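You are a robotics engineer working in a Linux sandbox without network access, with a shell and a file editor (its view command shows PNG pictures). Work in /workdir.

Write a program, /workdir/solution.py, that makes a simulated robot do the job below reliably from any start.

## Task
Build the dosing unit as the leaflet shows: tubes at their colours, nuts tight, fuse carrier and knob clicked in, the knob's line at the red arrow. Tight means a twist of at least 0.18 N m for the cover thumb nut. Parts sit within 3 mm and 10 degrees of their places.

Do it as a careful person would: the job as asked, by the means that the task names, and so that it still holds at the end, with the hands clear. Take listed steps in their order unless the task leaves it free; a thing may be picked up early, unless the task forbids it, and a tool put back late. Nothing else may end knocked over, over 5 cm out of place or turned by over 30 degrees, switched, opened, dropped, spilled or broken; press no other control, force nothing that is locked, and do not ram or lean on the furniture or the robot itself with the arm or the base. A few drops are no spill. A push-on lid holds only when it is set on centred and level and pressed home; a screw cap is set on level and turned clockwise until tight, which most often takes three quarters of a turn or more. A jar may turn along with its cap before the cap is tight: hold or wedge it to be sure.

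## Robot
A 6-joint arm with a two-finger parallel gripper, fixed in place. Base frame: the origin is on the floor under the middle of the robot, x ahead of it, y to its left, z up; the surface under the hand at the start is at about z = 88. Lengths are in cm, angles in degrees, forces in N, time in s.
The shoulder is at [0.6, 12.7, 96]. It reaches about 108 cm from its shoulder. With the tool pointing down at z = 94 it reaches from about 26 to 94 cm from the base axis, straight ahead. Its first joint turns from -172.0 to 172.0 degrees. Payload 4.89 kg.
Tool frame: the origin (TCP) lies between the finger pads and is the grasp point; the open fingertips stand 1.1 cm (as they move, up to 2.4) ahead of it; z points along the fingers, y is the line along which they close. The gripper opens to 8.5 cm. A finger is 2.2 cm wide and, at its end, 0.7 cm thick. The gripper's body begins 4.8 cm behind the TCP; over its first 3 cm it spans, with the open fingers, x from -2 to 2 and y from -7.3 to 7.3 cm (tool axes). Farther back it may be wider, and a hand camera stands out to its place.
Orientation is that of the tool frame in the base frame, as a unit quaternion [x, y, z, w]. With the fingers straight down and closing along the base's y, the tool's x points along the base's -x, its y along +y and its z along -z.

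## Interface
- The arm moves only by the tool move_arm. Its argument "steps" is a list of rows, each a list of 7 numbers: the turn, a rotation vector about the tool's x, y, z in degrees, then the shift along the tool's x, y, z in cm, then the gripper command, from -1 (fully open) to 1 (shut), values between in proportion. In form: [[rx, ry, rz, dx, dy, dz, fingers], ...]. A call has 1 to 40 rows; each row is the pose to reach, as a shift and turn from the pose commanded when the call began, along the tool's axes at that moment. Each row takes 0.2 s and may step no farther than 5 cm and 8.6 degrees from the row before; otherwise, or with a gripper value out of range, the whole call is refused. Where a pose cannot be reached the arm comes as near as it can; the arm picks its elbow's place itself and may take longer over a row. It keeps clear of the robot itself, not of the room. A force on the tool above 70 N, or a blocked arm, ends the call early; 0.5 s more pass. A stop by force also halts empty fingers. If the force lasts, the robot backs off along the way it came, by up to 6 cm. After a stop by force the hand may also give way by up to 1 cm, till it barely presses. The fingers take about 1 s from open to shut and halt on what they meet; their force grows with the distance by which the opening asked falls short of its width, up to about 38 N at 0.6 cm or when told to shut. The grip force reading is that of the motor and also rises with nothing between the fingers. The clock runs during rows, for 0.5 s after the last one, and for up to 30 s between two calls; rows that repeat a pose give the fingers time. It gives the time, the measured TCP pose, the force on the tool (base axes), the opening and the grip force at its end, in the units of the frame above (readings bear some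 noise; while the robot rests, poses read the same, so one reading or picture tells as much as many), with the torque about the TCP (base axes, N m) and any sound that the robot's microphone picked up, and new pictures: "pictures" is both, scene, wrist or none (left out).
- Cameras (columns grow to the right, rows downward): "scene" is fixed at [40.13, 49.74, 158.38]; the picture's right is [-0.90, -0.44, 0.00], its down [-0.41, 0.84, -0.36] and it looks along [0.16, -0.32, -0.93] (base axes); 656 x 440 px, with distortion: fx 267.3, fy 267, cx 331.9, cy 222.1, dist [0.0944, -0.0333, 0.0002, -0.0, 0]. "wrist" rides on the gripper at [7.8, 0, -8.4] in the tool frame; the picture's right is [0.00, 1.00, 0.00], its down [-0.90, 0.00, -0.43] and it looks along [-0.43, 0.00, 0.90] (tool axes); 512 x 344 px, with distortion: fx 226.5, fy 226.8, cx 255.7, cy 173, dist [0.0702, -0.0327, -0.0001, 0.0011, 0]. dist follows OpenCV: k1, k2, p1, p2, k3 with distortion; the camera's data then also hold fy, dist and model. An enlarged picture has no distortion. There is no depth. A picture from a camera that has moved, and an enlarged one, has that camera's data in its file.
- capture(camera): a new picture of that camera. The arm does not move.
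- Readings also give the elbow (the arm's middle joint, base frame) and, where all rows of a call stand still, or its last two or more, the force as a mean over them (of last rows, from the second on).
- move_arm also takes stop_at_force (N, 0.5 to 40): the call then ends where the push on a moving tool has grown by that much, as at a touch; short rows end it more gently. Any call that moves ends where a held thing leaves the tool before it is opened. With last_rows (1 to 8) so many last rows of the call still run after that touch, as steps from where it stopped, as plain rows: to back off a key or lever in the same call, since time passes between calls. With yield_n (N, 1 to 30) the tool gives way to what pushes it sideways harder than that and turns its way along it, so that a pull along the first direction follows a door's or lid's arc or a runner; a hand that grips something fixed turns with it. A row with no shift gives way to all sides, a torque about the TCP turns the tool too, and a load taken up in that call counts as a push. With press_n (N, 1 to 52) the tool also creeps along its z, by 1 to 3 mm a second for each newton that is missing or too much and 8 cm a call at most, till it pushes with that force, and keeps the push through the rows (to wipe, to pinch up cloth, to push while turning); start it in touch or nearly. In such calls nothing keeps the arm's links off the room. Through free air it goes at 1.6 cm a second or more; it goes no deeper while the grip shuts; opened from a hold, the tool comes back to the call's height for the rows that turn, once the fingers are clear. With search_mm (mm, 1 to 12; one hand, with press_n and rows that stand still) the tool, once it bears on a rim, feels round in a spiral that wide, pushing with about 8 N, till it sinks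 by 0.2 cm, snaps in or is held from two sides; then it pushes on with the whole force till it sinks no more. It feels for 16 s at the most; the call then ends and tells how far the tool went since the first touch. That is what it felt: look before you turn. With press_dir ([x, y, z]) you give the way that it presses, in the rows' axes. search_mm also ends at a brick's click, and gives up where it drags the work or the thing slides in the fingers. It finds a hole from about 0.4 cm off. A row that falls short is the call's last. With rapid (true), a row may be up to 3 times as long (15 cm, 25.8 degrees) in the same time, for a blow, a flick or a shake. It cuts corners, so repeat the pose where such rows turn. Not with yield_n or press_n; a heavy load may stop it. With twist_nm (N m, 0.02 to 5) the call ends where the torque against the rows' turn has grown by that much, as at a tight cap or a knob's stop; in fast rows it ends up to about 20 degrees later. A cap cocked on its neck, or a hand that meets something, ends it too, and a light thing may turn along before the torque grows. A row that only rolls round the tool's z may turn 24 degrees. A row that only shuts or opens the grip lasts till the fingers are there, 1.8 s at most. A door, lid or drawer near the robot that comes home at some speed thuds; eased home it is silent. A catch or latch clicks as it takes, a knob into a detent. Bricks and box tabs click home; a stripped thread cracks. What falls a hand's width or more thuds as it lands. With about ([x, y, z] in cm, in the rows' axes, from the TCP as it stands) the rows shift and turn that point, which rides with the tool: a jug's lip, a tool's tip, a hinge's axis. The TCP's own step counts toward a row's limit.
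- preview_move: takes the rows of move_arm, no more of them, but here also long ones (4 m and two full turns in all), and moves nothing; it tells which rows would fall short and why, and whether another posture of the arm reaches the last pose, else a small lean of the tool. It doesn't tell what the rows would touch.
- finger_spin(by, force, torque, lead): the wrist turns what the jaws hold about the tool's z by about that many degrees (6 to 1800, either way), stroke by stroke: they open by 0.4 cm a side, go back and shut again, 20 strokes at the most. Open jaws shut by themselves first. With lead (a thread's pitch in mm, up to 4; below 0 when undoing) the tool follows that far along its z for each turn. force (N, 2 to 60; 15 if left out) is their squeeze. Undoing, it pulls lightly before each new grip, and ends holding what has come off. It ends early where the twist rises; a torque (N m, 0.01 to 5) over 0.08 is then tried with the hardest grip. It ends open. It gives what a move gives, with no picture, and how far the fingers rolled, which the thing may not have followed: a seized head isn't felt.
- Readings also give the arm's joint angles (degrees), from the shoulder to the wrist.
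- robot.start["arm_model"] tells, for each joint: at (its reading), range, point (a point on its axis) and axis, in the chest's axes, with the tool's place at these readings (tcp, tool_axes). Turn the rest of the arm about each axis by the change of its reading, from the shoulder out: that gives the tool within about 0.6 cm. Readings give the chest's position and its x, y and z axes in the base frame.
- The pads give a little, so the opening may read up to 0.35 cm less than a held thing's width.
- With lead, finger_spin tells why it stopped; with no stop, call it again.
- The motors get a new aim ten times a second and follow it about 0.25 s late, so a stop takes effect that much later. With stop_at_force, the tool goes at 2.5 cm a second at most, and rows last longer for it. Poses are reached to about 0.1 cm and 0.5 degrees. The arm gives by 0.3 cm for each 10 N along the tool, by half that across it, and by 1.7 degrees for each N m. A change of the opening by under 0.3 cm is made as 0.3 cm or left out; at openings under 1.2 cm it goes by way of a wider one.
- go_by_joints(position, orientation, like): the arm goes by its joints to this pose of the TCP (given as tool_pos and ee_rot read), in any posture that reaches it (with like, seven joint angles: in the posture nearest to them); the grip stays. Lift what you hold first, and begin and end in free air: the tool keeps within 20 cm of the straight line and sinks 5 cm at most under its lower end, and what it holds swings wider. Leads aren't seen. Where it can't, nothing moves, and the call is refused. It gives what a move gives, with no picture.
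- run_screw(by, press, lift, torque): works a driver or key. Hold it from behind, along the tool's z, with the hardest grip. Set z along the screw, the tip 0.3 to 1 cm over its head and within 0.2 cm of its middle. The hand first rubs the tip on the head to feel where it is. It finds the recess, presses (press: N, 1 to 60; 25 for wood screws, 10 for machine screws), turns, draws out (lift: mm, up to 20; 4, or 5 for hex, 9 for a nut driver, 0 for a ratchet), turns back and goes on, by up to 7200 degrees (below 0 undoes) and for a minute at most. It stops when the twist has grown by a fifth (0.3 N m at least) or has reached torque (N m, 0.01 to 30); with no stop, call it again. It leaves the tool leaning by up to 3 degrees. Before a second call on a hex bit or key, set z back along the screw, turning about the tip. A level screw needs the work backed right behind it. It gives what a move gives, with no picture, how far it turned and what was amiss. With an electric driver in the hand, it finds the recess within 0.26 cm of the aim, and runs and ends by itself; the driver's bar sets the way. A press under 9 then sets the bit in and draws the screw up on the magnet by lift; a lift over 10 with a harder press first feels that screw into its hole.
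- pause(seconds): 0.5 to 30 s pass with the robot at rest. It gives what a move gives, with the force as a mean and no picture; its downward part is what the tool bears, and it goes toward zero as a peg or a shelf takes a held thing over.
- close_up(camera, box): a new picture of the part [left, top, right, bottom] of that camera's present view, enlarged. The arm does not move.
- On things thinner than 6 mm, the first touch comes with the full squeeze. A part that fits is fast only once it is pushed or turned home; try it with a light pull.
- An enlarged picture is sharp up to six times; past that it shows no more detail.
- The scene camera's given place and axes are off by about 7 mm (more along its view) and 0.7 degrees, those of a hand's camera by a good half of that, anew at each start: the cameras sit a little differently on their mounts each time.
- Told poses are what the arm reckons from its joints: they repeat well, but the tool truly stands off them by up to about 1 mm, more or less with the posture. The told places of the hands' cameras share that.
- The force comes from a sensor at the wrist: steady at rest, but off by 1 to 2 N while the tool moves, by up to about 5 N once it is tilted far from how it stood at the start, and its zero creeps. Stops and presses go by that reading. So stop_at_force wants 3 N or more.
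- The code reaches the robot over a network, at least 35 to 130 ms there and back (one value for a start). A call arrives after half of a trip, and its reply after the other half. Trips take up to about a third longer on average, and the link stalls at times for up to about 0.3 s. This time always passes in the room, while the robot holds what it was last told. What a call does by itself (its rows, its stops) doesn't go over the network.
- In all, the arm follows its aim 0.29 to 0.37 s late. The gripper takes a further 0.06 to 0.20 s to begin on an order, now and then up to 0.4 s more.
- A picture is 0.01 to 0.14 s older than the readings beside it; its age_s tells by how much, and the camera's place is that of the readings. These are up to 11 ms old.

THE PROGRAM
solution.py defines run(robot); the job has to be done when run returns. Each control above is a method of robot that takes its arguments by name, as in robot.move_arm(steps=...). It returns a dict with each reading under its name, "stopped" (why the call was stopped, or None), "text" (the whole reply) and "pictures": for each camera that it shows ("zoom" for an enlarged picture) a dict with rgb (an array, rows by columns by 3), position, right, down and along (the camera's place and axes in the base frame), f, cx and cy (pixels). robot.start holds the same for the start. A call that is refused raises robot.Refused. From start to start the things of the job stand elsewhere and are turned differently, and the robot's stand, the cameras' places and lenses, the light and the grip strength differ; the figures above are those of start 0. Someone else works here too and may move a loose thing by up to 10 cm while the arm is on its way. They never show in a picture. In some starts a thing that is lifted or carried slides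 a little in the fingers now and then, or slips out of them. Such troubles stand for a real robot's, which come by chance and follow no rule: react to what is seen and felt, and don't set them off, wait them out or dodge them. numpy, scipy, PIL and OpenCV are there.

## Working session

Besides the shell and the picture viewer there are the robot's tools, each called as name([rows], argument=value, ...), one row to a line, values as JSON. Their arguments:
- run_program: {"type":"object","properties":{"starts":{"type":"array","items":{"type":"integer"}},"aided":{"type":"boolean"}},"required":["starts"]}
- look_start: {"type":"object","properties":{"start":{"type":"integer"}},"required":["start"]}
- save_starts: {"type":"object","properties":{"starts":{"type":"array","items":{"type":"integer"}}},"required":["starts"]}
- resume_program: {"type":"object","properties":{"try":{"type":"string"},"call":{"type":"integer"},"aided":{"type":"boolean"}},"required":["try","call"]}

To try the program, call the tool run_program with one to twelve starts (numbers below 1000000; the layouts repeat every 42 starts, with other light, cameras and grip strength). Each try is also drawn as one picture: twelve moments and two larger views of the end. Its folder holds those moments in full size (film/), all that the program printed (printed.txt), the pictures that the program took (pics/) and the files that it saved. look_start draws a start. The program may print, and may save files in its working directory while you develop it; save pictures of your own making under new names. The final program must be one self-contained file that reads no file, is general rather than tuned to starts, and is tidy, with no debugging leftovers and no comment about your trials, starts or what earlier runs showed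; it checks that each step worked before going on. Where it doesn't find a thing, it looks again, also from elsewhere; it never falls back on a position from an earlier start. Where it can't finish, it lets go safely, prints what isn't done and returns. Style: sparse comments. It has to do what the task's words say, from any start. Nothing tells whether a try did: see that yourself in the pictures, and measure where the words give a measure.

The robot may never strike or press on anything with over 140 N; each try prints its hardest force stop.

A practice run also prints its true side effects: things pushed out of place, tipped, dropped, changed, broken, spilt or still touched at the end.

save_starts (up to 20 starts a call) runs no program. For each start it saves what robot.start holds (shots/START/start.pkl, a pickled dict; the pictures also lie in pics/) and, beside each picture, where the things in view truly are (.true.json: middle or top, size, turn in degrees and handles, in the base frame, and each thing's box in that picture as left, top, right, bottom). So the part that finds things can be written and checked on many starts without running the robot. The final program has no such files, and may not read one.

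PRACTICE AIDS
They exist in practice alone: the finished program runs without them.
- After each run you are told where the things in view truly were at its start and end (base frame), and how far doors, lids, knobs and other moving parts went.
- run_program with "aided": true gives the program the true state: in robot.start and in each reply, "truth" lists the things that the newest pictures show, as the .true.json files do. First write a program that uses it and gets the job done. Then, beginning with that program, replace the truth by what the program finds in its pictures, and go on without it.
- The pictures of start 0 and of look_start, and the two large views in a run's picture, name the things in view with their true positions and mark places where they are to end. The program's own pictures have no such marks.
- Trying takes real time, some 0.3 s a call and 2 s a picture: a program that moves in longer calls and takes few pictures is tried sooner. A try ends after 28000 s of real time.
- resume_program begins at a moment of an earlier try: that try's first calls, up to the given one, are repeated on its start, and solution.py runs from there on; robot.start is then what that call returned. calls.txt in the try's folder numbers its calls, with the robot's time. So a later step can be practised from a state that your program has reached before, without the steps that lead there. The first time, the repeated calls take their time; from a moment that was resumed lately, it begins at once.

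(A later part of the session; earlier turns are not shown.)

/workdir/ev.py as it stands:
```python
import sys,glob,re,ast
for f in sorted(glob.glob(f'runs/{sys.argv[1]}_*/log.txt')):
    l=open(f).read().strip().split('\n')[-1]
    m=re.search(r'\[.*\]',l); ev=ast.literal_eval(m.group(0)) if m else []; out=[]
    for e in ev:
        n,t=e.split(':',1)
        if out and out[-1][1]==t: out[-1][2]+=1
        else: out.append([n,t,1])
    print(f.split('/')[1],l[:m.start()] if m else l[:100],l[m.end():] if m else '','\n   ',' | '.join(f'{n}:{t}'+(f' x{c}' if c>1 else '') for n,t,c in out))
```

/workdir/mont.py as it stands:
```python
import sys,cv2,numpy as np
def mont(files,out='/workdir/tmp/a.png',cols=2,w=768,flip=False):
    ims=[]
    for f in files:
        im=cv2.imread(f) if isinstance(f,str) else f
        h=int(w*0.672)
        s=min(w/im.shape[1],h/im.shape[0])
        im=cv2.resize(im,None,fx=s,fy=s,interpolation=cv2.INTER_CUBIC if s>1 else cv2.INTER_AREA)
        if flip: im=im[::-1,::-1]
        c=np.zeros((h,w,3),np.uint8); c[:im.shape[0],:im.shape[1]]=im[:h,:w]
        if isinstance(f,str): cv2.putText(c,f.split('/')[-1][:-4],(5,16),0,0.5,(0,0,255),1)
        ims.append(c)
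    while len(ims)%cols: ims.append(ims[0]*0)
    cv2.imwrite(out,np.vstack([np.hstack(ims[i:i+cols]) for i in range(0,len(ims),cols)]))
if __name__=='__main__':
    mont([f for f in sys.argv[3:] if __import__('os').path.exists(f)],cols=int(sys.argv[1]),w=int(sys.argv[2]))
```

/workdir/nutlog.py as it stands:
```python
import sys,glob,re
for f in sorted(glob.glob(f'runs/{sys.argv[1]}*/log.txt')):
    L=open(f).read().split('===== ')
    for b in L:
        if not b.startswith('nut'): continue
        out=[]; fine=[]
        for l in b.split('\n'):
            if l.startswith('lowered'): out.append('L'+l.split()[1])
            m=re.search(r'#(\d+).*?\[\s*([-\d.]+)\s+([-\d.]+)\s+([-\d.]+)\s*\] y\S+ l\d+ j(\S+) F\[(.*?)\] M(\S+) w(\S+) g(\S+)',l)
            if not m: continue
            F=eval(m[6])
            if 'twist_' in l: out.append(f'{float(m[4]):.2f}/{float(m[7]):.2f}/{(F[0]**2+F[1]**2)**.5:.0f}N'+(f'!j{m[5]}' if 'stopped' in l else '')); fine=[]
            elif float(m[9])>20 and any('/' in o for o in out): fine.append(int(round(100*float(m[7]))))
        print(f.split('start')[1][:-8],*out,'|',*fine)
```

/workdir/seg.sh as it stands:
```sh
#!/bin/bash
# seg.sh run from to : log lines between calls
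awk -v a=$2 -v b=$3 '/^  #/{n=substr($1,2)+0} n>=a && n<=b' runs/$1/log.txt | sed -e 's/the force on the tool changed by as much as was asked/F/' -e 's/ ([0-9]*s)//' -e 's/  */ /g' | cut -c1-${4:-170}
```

run_program(starts=[176,209,204,181,168,173,178,184,188,199], aided=true)

```text
start 176: the program ran to its end; ended at 2637 s after 1300 calls; force stops 0; side effects: doser unit fuse is still touched; picture: runs/023_start176/film.png
truly, at the start (base frame, cm): pump rotor middle [51.9, 74.4, 90.2], turned -58.0 degrees; pump roller middle [39.8, 42.9, 88.8], turned -102.0 degrees; pump roller middle [61.4, 61.0, 90.0], turned 18.0 degrees; detergent tube cartridge middle [40.2, 84.2, 90.0], turned -135.0 degrees; pump cover middle [63.1, 17.0, 89.5], turned -155.0 degrees; pump rotor middle [59.6, 66.4, 90.2], turned 138.0 degrees; pump roller middle [49.2, 69.3, 90.0], turned -8.0 degrees; pump roller middle [53.0, 63.5, 90.0], turned -30.0 degrees; softener tube cartridge middle [21.5, 58.5, 88.8], turned 37.0 degrees; pump cover middle [83.9, 24.1, 90.0], turned -50.0 degrees; pump rotor middle [69.6, 48.2, 90.2], turned -42.0 degrees; pump roller middle [45.3, 78.1, 90.0], turned 9.0 degrees; pump roller middle [44.9, 70.5, 90.0], turned -55.0 degrees; bleach tube cartridge middle [32.5, 76.4, 90.0], turned -135.0 degrees; pump cover middle [91.8, 39.8, 89.9], turned 59.0 degrees; cover thumb nut middle [73.0, 36.6, 89.9], turned -45.0 degrees
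truly, at the end (base frame, cm): pump rotor middle [53.7, 49.7, 95.1], turned -46.0 degrees; pump roller middle [52.4, 48.4, 95.3], turned -102.0 degrees; detergent tube cartridge middle [44.4, 57.1, 95.6], turned -46.0 degrees; pump cover middle [54.2, 50.2, 97.4], turned -47.0 degrees; pump rotor middle [45.6, 58.2, 95.1], turned 134.0 degrees; pump roller middle [46.9, 59.4, 95.3], turned -5.0 degrees; softener tube cartridge middle [52.5, 48.6, 95.6], turned -47.0 degrees; pump cover middle [46.2, 58.7, 97.4], turned -46.0 degrees; pump roller middle [55.0, 50.9, 95.3], turned -8.0 degrees; bleach tube cartridge middle [60.6, 40.0, 95.6], turned -46.0 degrees; cover thumb nut middle [57.0, 52.8, 97.6], turned 106.0 degrees; cover thumb nut middle [48.9, 61.3, 97.6], turned 163.0 degrees; fuse carrier middle [43.2, 47.4, 97.2], turned -91.0 degrees; dose knob middle [30.8, 43.5, 88.8], turned -45.0 degrees; dosing unit case middle [51.7, 47.8, 93.6], turned -46.0 degrees; dosing unit work board middle [56.6, 52.3, 88.6], turned -45.0 degrees
                                                                                                                                                                                                                                                                                                                                                                                                                                                                                                                                                                                                                                                                                                                                                                                                                                                                                                                                                                                                                                                                                                                                                                                                                                                                                                                                                                                        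                                                                                                                                                                                                                                                                                                                                                                                                                                                                                                                                                                                                                                                                                                                                                                                                                                                                                                                                                                                                                                                                                                                                                                                     AssertionError() 19 24

start 209: the program ran to its end; ended at 2502 s after 1055 calls; force stops 0; side effects: card was pushed out of place; picture: runs/023_start209/film.png
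truly, at the start (base frame, cm): pump rotor middle [51.1, 74.4, 90.2], turned -131.0 degrees; pump roller middle [31.6, 59.6, 90.0], turned -45.0 degrees; pump roller middle [35.1, 63.1, 90.0], turned -45.0 degrees; detergent tube cartridge middle [40.2, 84.2, 90.0], turned -135.0 degrees; pump cover middle [63.0, 17.1, 89.5], turned 179.0 degrees; pump rotor middle [61.5, 63.6, 90.2], turned 55.0 degrees; pump roller middle [46.2, 76.2, 90.0], turned 140.0 degrees; pump roller middle [49.4, 70.0, 90.0], turned 6.0 degrees; softener tube cartridge middle [21.0, 58.7, 88.8], turned -148.0 degrees; pump cover middle [85.1, 25.4, 90.0], turned 50.0 degrees; pump rotor middle [72.5, 48.6, 90.2], turned -170.0 degrees; pump roller middle [43.0, 74.4, 90.0], turned -178.0 degrees; pump roller middle [54.7, 62.8, 90.0], turned -81.0 degrees; bleach tube cartridge middle [32.5, 76.4, 90.0], turned -135.0 degrees; pump cover middle [92.6, 40.1, 89.8], turned -87.0 degrees; cover thumb nut middle [73.0, 36.6, 89.9], turned -45.0 degrees
truly, at the end (base frame, cm): pump rotor middle [62.4, 41.5, 95.1], turned 135.0 degrees; pump roller middle [47.0, 59.4, 95.3], turned 157.0 degrees; pump roller middle [61.1, 40.2, 95.3], turned -60.0 degrees; detergent tube cartridge middle [44.6, 57.1, 95.6], turned -45.0 degrees; pump cover middle [54.6, 50.4, 97.4], turned -45.0 degrees; pump rotor middle [54.1, 49.8, 95.1], turned 134.0 degrees; pump roller middle [55.3, 51.1, 95.3], turned 124.0 degrees; pump roller middle [44.4, 56.9, 95.3], turned 4.0 degrees; softener tube cartridge middle [53.0, 48.7, 95.6], turned -45.0 degrees; pump cover middle [46.2, 58.7, 97.4], turned -45.0 degrees; pump rotor middle [45.7, 58.2, 95.1], turned 134.0 degrees; pump roller middle [63.7, 42.7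, 95.3], turned -177.0 degrees; pump roller middle [52.8, 48.6, 95.3], turned -94.0 degrees; bleach tube cartridge middle [61.4, 40.4, 95.6], turned -45.0 degrees; pump cover middle [63.0, 42.0, 97.4], turned -45.0 degrees; cover thumb nut middle [57.3, 53.0, 97.6], turned -34.0 degrees
                                                                                                                                                                                                                                                                                                                                                                                                                                                                                                                                                                                                                                                                                                                                                                                                                                                                                                                                                                                                                                                                                                                                                                                                                                                                                                                                                                                                                                                                                                                                                                                                                                                                                                                                                                                                                                                                                                                                                                                                                                                                                                                                                                                                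                                                                                                                                                                                                                                                                                                                                                                                         DONE 20 18

start 204: the program ran to its end; ended at 1273 s after 659 calls; force stops 0; side effects: none; picture: runs/023_start204/film.png
truly, at the start (base frame, cm): pump rotor middle [57.5, 60.6, 90.2], turned -9.0 degrees; pump roller middle [47.8, 30.8, 88.8], turned 172.0 degrees; pump roller middle [56.8, 68.8, 90.0], turned 57.0 degrees; detergent tube cartridge middle [43.8, 80.7, 90.0], turned -135.0 degrees; pump cover middle [71.5, 12.8, 89.7], turned -153.0 degrees; pump rotor middle [64.8, 62.6, 90.2], turned 54.0 degrees; pump roller middle [39.2, 59.9, 90.0], turned -115.0 degrees; pump roller middle [46.0, 70.7, 90.0], turned -90.0 degrees; softener tube cartridge middle [27.7, 52.0, 88.8], turned -75.0 degrees; pump cover middle [83.3, 25.6, 90.0], turned 45.0 degrees; pump rotor middle [70.8, 56.4, 90.2], turned -44.0 degrees; pump roller middle [61.0, 56.3, 90.0], turned 130.0 degrees; pump roller middle [41.9, 67.5, 90.0], turned 153.0 degrees; bleach tube cartridge middle [36.0, 72.9, 90.0], turned -135.0 degrees; pump cover middle [95.0, 37.7, 89.9], turned -39.0 degrees; cover thumb nut middle [76.4, 29.8, 89.9], turned -39.0 degrees
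truly, at the end (base frame, cm): pump rotor middle [57.6, 46.3, 95.1], turned -44.0 degrees; pump roller middle [50.6, 55.9, 95.3], turned -24.0 degrees; detergent tube cartridge middle [48.2, 53.5, 95.6], turned -45.0 degrees; pump cover middle [58.1, 46.8, 97.4], turned -45.0 degrees; pump rotor middle [65.9, 38.0, 95.1], turned -45.0 degrees; pump roller middle [56.4, 45.0, 95.3], turned -130.0 degrees; pump roller middle [67.2, 39.3, 95.3], turned -149.0 degrees; softener tube cartridge middle [56.5, 45.2, 95.6], turned -45.0 degrees; pump cover middle [49.8, 55.1, 97.4], turned -45.0 degrees; pump rotor middle [49.3, 54.7, 95.1], turned -46.0 degrees; pump roller middle [58.9, 47.6, 95.3], turned 92.0 degrees; pump roller middle [64.7, 36.7, 95.3], turned 120.0 degrees; bleach tube cartridge middle [64.8, 36.9, 95.6], turned -45.0 degrees; pump cover middle [66.5, 38.4, 97.4], turned -45.0 degrees; cover thumb nut middle [60.8, 49.5, 97.6], turned -32.0 degrees; cover thumb nut middle [52.5, 57.9, 97.6], turned -34.0 degrees
                                                                                                                                                                                                                                                                                                                                                                                                                                                                                                                                                                                                                                                                                                                                                                                                                                                                                                                                                                                                                                                                                                                                                                                                                                                                                                                                                                                                       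                                                                                                                                                                                                                                                                                                                                                                                                                                                                                                                                                                                                                                                                                                                                                                                                                                                                                                                                                                                                                                                                                                                                                                                   DONE 20 7

start 181: the program ran to its end; ended at 1346 s after 668 calls; force stops 0; side effects: none; picture: runs/023_start181/film.png
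truly, at the start (base frame, cm): pump rotor middle [73.0, -36.2, 90.2], turned -47.0 degrees; pump roller middle [69.1, -21.2, 90.0], turned -48.0 degrees; pump roller middle [69.0, -42.9, 90.0], turned -163.0 degrees; detergent tube cartridge middle [91.3, -26.1, 90.0], turned 135.0 degrees; pump cover middle [21.1, -53.7, 89.6], turned 69.0 degrees; pump rotor middle [69.8, -50.7, 90.2], turned 38.0 degrees; pump roller middle [80.6, -36.9, 90.0], turned 5.0 degrees; pump roller middle [73.7, -25.0, 90.0], turned -119.0 degrees; softener tube cartridge middle [75.7, -10.6, 90.0], turned 135.0 degrees; pump cover middle [36.2, -65.6, 90.0], turned -45.0 degrees; pump rotor middle [55.7, -54.9, 90.2], turned 131.0 degrees; pump roller middle [64.5, -46.3, 90.0], turned 70.0 degrees; pump roller middle [79.5, -30.9, 90.0], turned 60.0 degrees; bleach tube cartridge middle [83.5, -18.3, 90.0], turned 135.0 degrees; pump cover middle [43.5, -72.9, 90.0], turned -45.0 degrees; cover thumb nut middle [43.3, -61.5, 89.9], turned 132.0 degrees
truly, at the end (base frame, cm): pump rotor middle [48.6, -48.3, 95.1], turned -135.0 degrees; pump roller middle [47.3, -47.0, 95.3], turned -23.0 degrees; pump roller middle [64.0, -30.4, 95.3], turned -161.0 degrees; detergent tube cartridge middle [64.2, -30.5, 95.6], turned -135.0 degrees; pump cover middle [49.1, -48.9, 97.4], turned -135.0 degrees; pump rotor middle [65.3, -31.6, 95.1], turned 45.0 degrees; pump roller middle [66.5, -32.9, 95.3], turned 4.0 degrees; pump roller middle [58.2, -41.2, 95.3], turned -133.0 degrees; softener tube cartridge middle [55.8, -38.9, 95.6], turned -135.0 degrees; pump cover middle [65.8, -32.1, 97.4], turned -135.0 degrees; pump rotor middle [56.9, -40.0, 95.1], turned -135.0 degrees;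 pump roller middle [49.8, -49.6, 95.3], turned 101.0 degrees; pump roller middle [55.7, -38.7, 95.3], turned 43.0 degrees; bleach tube cartridge middle [47.5, -47.2, 95.6], turned -135.0 degrees; pump cover middle [57.4, -40.5, 97.4], turned -135.0 degrees; cover thumb nut middle [60.1, -43.2, 97.6], turned 137.0 degrees
                                                                                                                                                                                                                                                                                                                                                                                                                                                                                                                                                                                                                                                                                                                                                                                                                                                                                                                                                                                                                                                                                                                                                                                                                                                                                                                                                                                                                                                                                                                                                                                                                                                                                                                                                                                                                                                                                                                                                                                                                                                                                                                                                            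                                                                                                                                                                                                                                                                                                                                                                                                                              DONE 20 5

start 168: the program ran to its end; ended at 1056 s after 567 calls; force stops 0; side effects: none; picture: runs/023_start168/film.png
truly, at the start (base frame, cm): pump rotor middle [80.2, 23.5, 90.2], turned 90.0 degrees; pump roller middle [53.3, 34.6, 88.8], turned -96.0 degrees; pump roller middle [77.3, 28.8, 90.0], turned 124.0 degrees; detergent tube cartridge middle [83.0, 46.1, 90.0], turned -180.0 degrees; pump cover middle [60.4, -18.9, 90.0], turned -117.0 degrees; pump rotor middle [79.4, 16.5, 90.2], turned 157.0 degrees; pump roller middle [64.7, 34.5, 90.0], turned 168.0 degrees; pump roller middle [82.2, 31.4, 90.0], turned -52.0 degrees; softener tube cartridge middle [61.0, 46.1, 90.0], turned -180.0 degrees; pump cover middle [72.0, -20.8, 90.0], turned 0.0 degrees; pump rotor middle [82.7, 4.4, 90.2], turned 36.0 degrees; pump roller middle [69.8, 34.4, 90.0], turned -6.0 degrees; pump roller middle [84.5, 34.8, 90.0], turned -90.0 degrees; bleach tube cartridge middle [72.0, 46.1, 90.0], turned -180.0 degrees; pump cover middle [82.3, -20.8, 90.0], turned 0.0 degrees; cover thumb nut middle [70.0, -10.1, 89.9], turned 24.0 degrees
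truly, at the end (base frame, cm): pump rotor middle [68.5, 0.2, 95.1], turned 91.0 degrees; pump roller middle [66.7, 0.2, 95.3], turned 98.0 degrees; pump roller middle [66.7, 23.8, 95.3], turned 124.0 degrees; detergent tube cartridge middle [67.0, 23.8, 95.6], turned -90.0 degrees; pump cover middle [69.2, 23.8, 97.4], turned -90.0 degrees; pump rotor middle [68.5, 12.1, 95.1], turned 90.0 degrees; pump roller middle [70.3, 0.3, 95.3], turned 113.0 degrees; pump roller middle [70.3, 12.0, 95.3], turned -65.0 degrees; softener tube cartridge middle [67.0, 12.1, 95.6], turned -90.0 degrees; pump cover middle [69.2, 12.0, 97.4], turned -90.0 degrees; pump rotor middle [68.5, 23.8, 95.1], turned 90.0 degrees; pump roller middle [70.3, 23.8, 95.3], turned -22.0 degrees; pump roller middle [66.7, 12.0, 95.3], turned -104.0 degrees; bleach tube cartridge middle [66.9, 0.2, 95.6], turned -90.0 degrees; pump cover middle [69.3, 0.2, 97.4], turned -90.0 degrees; cover thumb nut middle [73.0, 0.2, 97.6], turned 17.0 degrees
                                                                                                                                                                                                                                                                                                                                                                                                                                                                                                                                                                                                                                                                                                                                                                                                                                                                                                                                                                                                                                                                                                                                                                                                                                                                                                                                                                                                                      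                                                                                                                                                                                                                                                                                                                                                                                                                                                                                                                                                                                                                                                                                                                                                                                                                                                                                                                                                                                                                                                                                                                                                                    DONE 20 4

start 173: the program ran to its end; ended at 1429 s after 673 calls; force stops 0; side effects: none; picture: runs/023_start173/film.png
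truly, at the start (base frame, cm): pump rotor middle [56.7, 52.9, 90.2], turned 66.0 degrees; pump roller middle [31.6, 52.5, 90.0], turned -45.0 degrees; pump roller middle [42.3, 61.5, 90.0], turned -56.0 degrees; detergent tube cartridge middle [40.2, 77.1, 90.0], turned -135.0 degrees; pump cover middle [63.7, 11.3, 89.6], turned 145.0 degrees; pump rotor middle [61.2, 58.1, 90.2], turned 24.0 degrees; pump roller middle [36.4, 56.1, 90.0], turned 178.0 degrees; pump roller middle [51.5, 60.9, 90.0], turned 116.0 degrees; softener tube cartridge middle [24.7, 61.6, 90.0], turned -135.0 degrees; pump cover middle [81.8, 18.9, 90.0], turned -46.0 degrees; pump rotor middle [64.4, 50.3, 90.2], turned -52.0 degrees; pump roller middle [55.9, 64.2, 90.0], turned 80.0 degrees; pump roller middle [54.7, 58.9, 90.0], turned 127.0 degrees; bleach tube cartridge middle [32.5, 69.4, 90.0], turned -135.0 degrees; pump cover middle [92.4, 32.3, 89.9], turned -7.0 degrees; cover thumb nut middle [73.0, 29.5, 89.9], turned -45.0 degrees
truly, at the end (base frame, cm): pump rotor middle [54.1, 42.8, 95.1], turned 136.0 degrees; pump roller middle [44.4, 49.9, 95.3], turned -60.0 degrees; pump roller middle [55.4, 44.0, 95.3], turned -90.0 degrees; detergent tube cartridge middle [44.6, 50.0, 95.6], turned -45.0 degrees; pump cover middle [54.6, 43.3, 97.4], turned -45.0 degrees; pump rotor middle [45.7, 51.1, 95.1], turned -45.0 degrees; pump roller middle [52.9, 41.5, 95.3], turned 145.0 degrees; pump roller middle [63.7, 35.7, 95.3], turned 164.0 degrees; softener tube cartridge middle [53.0, 41.7, 95.6], turned -45.0 degrees; pump cover middle [46.2, 51.7, 97.4], turned -45.0 degrees; pump rotor middle [62.4, 34.4, 95.1], turned -45.0 degrees; pump roller middle [47.0, 52.4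, 95.3], turned 79.0 degrees; pump roller middle [61.1, 33.1, 95.3], turned 98.0 degrees; bleach tube cartridge middle [61.3, 33.3, 95.6], turned -45.0 degrees; pump cover middle [62.9, 34.9, 97.4], turned -45.0 degrees; cover thumb nut middle [65.6, 37.6, 97.6], turned -96.0 degrees
                                                                                                                                                                                                                                                                                                                                                                                                                                                                                                                                                                                                                                                                                                                                                                                                                                                                                                                                                                                                                                                                                                                                                                                                                                                                                                                                                                                                                                                                                                                                                                                                                                                                                                                                                                                                                                                                                                                                                                                                                                                                                                                                                                                                   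                                                                                                                                                                                                                                                                                                                                                                                       DONE 20 7

start 178: the program ran to its end; ended at 1502 s after 752 calls; force stops 0; side effects: none; picture: runs/023_start178/film.png
truly, at the start (base frame, cm): pump rotor middle [72.0, -42.2, 90.2], turned -139.0 degrees; pump roller middle [70.6, -9.8, 90.0], turned -106.0 degrees; pump roller middle [77.3, -13.9, 90.0], turned -135.0 degrees; detergent tube cartridge middle [98.3, -19.1, 90.0], turned 135.0 degrees; pump cover middle [31.8, -50.6, 90.0], turned -152.0 degrees; pump rotor middle [80.6, -17.7, 90.2], turned -107.0 degrees; pump roller middle [87.6, -29.9, 90.0], turned -26.0 degrees; pump roller middle [84.4, -21.0, 90.0], turned -135.0 degrees; softener tube cartridge middle [82.8, -3.5, 90.0], turned 135.0 degrees; pump cover middle [44.3, -58.8, 90.0], turned -43.0 degrees; pump rotor middle [66.8, -45.2, 90.2], turned 68.0 degrees; pump roller middle [82.7, -28.0, 90.0], turned 68.0 degrees; pump roller middle [78.3, -32.4, 90.0], turned -64.0 degrees; bleach tube cartridge middle [90.6, -11.3, 90.0], turned 135.0 degrees; pump cover middle [55.0, -69.6, 90.0], turned 166.0 degrees; cover thumb nut middle [47.8, -50.9, 89.9], turned 90.0 degrees
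truly, at the end (base frame, cm): pump rotor middle [64.0, -32.9, 95.1], turned -135.0 degrees; pump roller middle [62.7, -31.6, 95.3], turned -135.0 degrees; detergent tube cartridge middle [71.2, -23.5, 95.6], turned -135.0 degrees; pump cover middle [72.9, -25.0, 97.4], turned -135.0 degrees; pump rotor middle [72.3, -24.5, 95.1], turned -135.0 degrees; pump roller middle [73.6, -25.8, 95.3], turned -27.0 degrees; pump roller middle [65.2, -34.1, 95.3], turned -150.0 degrees; softener tube cartridge middle [62.9, -31.7, 95.6], turned -135.0 degrees; pump cover middle [64.4, -33.4, 97.4], turned -135.0 degrees; pump rotor middle [55.6, -41.2, 95.1], turned 45.0 degrees; pump roller middle [71.0, -23.2, 95.3], turned 68.0 degrees; pump roller middle [56.9, -42.5, 95.3], turned -87.0 degrees; bleach tube cartridge middle [54.5, -40.1, 95.6], turned -135.0 degrees; pump cover middle [56.1, -41.7, 97.4], turned -135.0 degrees; cover thumb nut middle [67.2, -36.1, 97.6], turned 97.0 degrees; cover thumb nut middle [75.5, -27.8, 97.6], turned -123.0 degrees
                                                                                                                                                                                                                                                                                                                                                                                                                                                                                                                                                                                                                                                                                                                                                                                                                                                                                                                                                                                                                                                                                                                                                                                                                                                                                                                                                                                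                                                                                                                                                                                                                                                                                                                                                                                                                                                                                                                                                                                                                                                                                                                                                                                                                                                                                                                                                                                                                                                                                                                                                                                                         DONE 20 14

start 184: the program ran to its end; ended at 1652 s after 752 calls; force stops 0; side effects: none; picture: runs/023_start184/film.png
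truly, at the start (base frame, cm): pump rotor middle [76.9, 4.4, 90.2], turned -165.0 degrees; pump roller middle [53.8, 13.2, 88.8], turned 107.0 degrees; pump roller middle [65.9, 13.3, 90.0], turned 71.0 degrees; detergent tube cartridge middle [83.0, 26.1, 90.0], turned -180.0 degrees; pump cover middle [54.4, -42.0, 89.7], turned 103.0 degrees; pump rotor middle [83.3, 0.0, 90.2], turned 14.0 degrees; pump roller middle [82.9, 34.6, 88.8], turned 112.0 degrees; pump roller middle [83.0, 15.7, 90.0], turned -105.0 degrees; softener tube cartridge middle [61.0, 26.1, 90.0], turned -180.0 degrees; pump cover middle [72.0, -40.8, 90.0], turned 0.0 degrees; pump rotor middle [80.3, -9.6, 90.2], turned 172.0 degrees; pump roller middle [76.0, 15.9, 90.0], turned 10.0 degrees; pump roller middle [84.6, 10.1, 90.0], turned 148.0 degrees; bleach tube cartridge middle [72.0, 26.1, 90.0], turned -180.0 degrees; pump cover middle [87.9, -40.3, 90.0], turned -179.0 degrees; cover thumb nut middle [72.5, -30.8, 89.9], turned -90.0 degrees
truly, at the end (base frame, cm): pump rotor middle [68.5, -19.7, 95.1], turned 91.0 degrees; pump roller middle [66.7, -8.0, 95.3], turned 107.0 degrees; pump roller middle [66.7, -19.8, 95.3], turned -35.0 degrees; detergent tube cartridge middle [66.9, 3.8, 95.6], turned -90.0 degrees; pump cover middle [69.1, 3.8, 97.4], turned -90.0 degrees; pump rotor middle [68.5, 3.8, 95.1], turned 90.0 degrees; pump roller middle [70.3, -19.7, 95.3], turned 72.0 degrees; pump roller middle [70.3, -8.0, 95.3], turned -121.0 degrees; softener tube cartridge middle [66.9, -8.0, 95.6], turned -90.0 degrees; pump cover middle [69.1, -7.9, 97.4], turned -90.0 degrees; pump rotor middle [68.5, -8.0, 95.1], turned 90.0 degrees; pump roller middle [66.7, 3.8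, 95.3], turned -143.0 degrees; pump roller middle [70.3, 3.8, 95.3], turned 152.0 degrees; bleach tube cartridge middle [66.9, -19.8, 95.6], turned -90.0 degrees; pump cover middle [69.2, -19.7, 97.4], turned -91.0 degrees; cover thumb nut middle [73.1, 3.8, 97.6], turned -79.0 degrees
                                                                                                                                                                                                                                                                                                                                                                                                                                                                                                                                                                                                                                                                                                                                                                                                                                                                                                                                                                                                                                                                                                                                                                                                                                                                                                                                                                                                                                                                                                                                                                                                                                                                                                                                                                                                                                                                                                                                                                                                                                                                                                                                                                                                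                                                                                                                                                                                                                                                                                                                                                                                          DONE 20 7

start 188: the program ran to its end; ended at 1766 s after 1300 calls; force stops 0; side effects: none; picture: runs/023_start188/film.png
truly, at the start (base frame, cm): pump rotor middle [65.3, -30.2, 90.2], turned -13.0 degrees; pump roller middle [60.7, -26.7, 90.0], turned 159.0 degrees; pump roller middle [70.3, -40.0, 90.0], turned -117.0 degrees; detergent tube cartridge middle [84.2, -33.2, 90.0], turned 135.0 degrees; pump cover middle [15.3, -65.5, 90.0], turned 31.0 degrees; pump rotor middle [61.6, -48.9, 90.2], turned 3.0 degrees; pump roller middle [66.5, -45.7, 90.0], turned 102.0 degrees; pump roller middle [68.0, -36.5, 90.0], turned -37.0 degrees; softener tube cartridge middle [68.6, -17.6, 90.0], turned 135.0 degrees; pump cover middle [29.1, -72.7, 90.0], turned -45.0 degrees; pump rotor middle [50.4, -59.1, 90.2], turned 137.0 degrees; pump roller middle [73.2, -37.2, 90.0], turned -112.0 degrees; pump roller middle [64.9, -51.9, 90.0], turned -37.0 degrees; bleach tube cartridge middle [76.4, -25.4, 90.0], turned 135.0 degrees; pump cover middle [34.1, -82.5, 90.0], turned 136.0 degrees; cover thumb nut middle [36.5, -66.0, 89.9], turned -135.0 degrees
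truly, at the end (base frame, cm): pump rotor middle [58.2, -38.7, 95.1], turned 46.0 degrees; pump roller middle [59.5, -39.9, 95.3], turned 140.0 degrees; pump roller middle [56.6, 1.2, 88.8], turned -138.0 degrees; detergent tube cartridge middle [84.2, -33.2, 90.0], turned 135.0 degrees; pump cover middle [15.3, -65.5, 90.0], turned 31.0 degrees; pump rotor middle [49.9, -47.1, 95.1], turned 45.0 degrees; pump roller middle [48.6, -45.8, 95.3], turned -40.0 degrees; pump roller middle [42.7, -56.6, 95.3], turned 67.0 degrees; softener tube cartridge middle [68.6, -17.6, 90.0], turned 135.0 degrees; pump cover middle [29.1, -72.7, 90.0], turned -45.0 degrees; pump rotor middle [41.5, -55.4, 95.1], turned 45.0 degrees; pump roller middle [51.2, -48.3, 95.3], turned -130.0 degrees; pump roller middle [56.9, -37.5, 95.3], turned 113.0 degrees; bleach tube cartridge middle [76.4, -25.4, 90.0], turned 135.0 degrees; pump cover middle [34.1, -82.5, 90.0], turned 136.0 degrees; cover thumb nut middle [36.5, -66.0, 89.9], turned -135.0 degrees
                                                                                                                                                                                                                                                                                                                                                                                                                                                                                                                                                                                                                                                                                                                                                                                                                                                                                                                                                                                                                                                                                                                                                                                                                                                                                                                                                                                                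                                                                                                                                                                                                                                                                                                                                                                                                                                                                                                                                                                                                                                                                                                                                                                                                                                                                                                                                                                                                                                                                                                                                                                              AssertionError() 8 14

start 199: the program ran to its end; ended at 1406 s after 715 calls; force stops 0; side effects: none; picture: runs/023_start199/film.png
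truly, at the start (base frame, cm): pump rotor middle [71.5, -48.3, 90.2], turned -174.0 degrees; pump roller middle [52.6, -18.5, 88.8], turned -151.0 degrees; pump roller middle [89.0, -26.2, 88.8], turned 38.0 degrees; detergent tube cartridge middle [84.2, -33.2, 90.0], turned 135.0 degrees; pump cover middle [21.3, -54.3, 89.6], turned -42.0 degrees; pump rotor middle [58.3, -55.3, 90.2], turned 36.0 degrees; pump roller middle [72.2, -38.7, 90.0], turned -109.0 degrees; pump roller middle [76.4, -43.3, 90.0], turned 155.0 degrees; softener tube cartridge middle [68.7, -17.6, 90.0], turned 135.0 degrees; pump cover middle [29.5, -75.5, 90.0], turned 6.0 degrees; pump rotor middle [53.9, -59.7, 90.2], turned 120.0 degrees; pump roller middle [67.7, -41.4, 90.0], turned -81.0 degrees; pump roller middle [78.6, -38.9, 90.0], turned -90.0 degrees; bleach tube cartridge middle [76.4, -25.4, 90.0], turned 135.0 degrees; pump cover middle [39.9, -83.7, 90.1], turned 37.0 degrees; cover thumb nut middle [36.6, -66.0, 89.9], turned -135.0 degrees
truly, at the end (base frame, cm): pump rotor middle [58.1, -38.7, 95.1], turned -135.0 degrees; pump roller middle [48.6, -45.6, 95.3], turned -157.0 degrees; pump roller middle [42.7, -56.6, 95.3], turned -40.0 degrees; detergent tube cartridge middle [57.1, -37.5, 95.6], turned -135.0 degrees; pump cover middle [50.3, -47.4, 97.4], turned -135.0 degrees; pump rotor middle [41.5, -55.3, 95.1], turned 46.0 degrees; pump roller middle [51.1, -48.2, 95.3], turned -126.0 degrees; pump roller middle [59.5, -39.9, 95.3], turned 172.0 degrees; softener tube cartridge middle [48.7, -45.9, 95.6], turned -135.0 degrees; pump cover middle [58.7, -39.2, 97.4], turned -135.0 degrees; pump rotor middle [49.8, -47.0, 95.1], turned 44.0 degrees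; pump roller middle [56.9, -37.4, 95.3], turned -84.0 degrees; pump roller middle [40.2, -54.1, 95.3], turned 154.0 degrees; bleach tube cartridge middle [40.4, -54.3, 95.6], turned -135.0 degrees; pump cover middle [42.0, -55.9, 97.4], turned -135.0 degrees; cover thumb nut middle [53.0, -50.2, 97.6], turned -126.0 degrees
                                                                                                                                                                                                                                                                                                                                                                                                                                                                                                                                                                                                                                                                                                                                                                                                                                                                                                                                                                                                                                                                                                                                                                                                                                                                                                                                                                                                                                                                                                                                                                                                                                                                                                                                                                                                                                                                                                                                                                                                                                                                                                                                                         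                                                                                                                                                                                                                                                                                                                                                                                                                                 DONE 20 5
```

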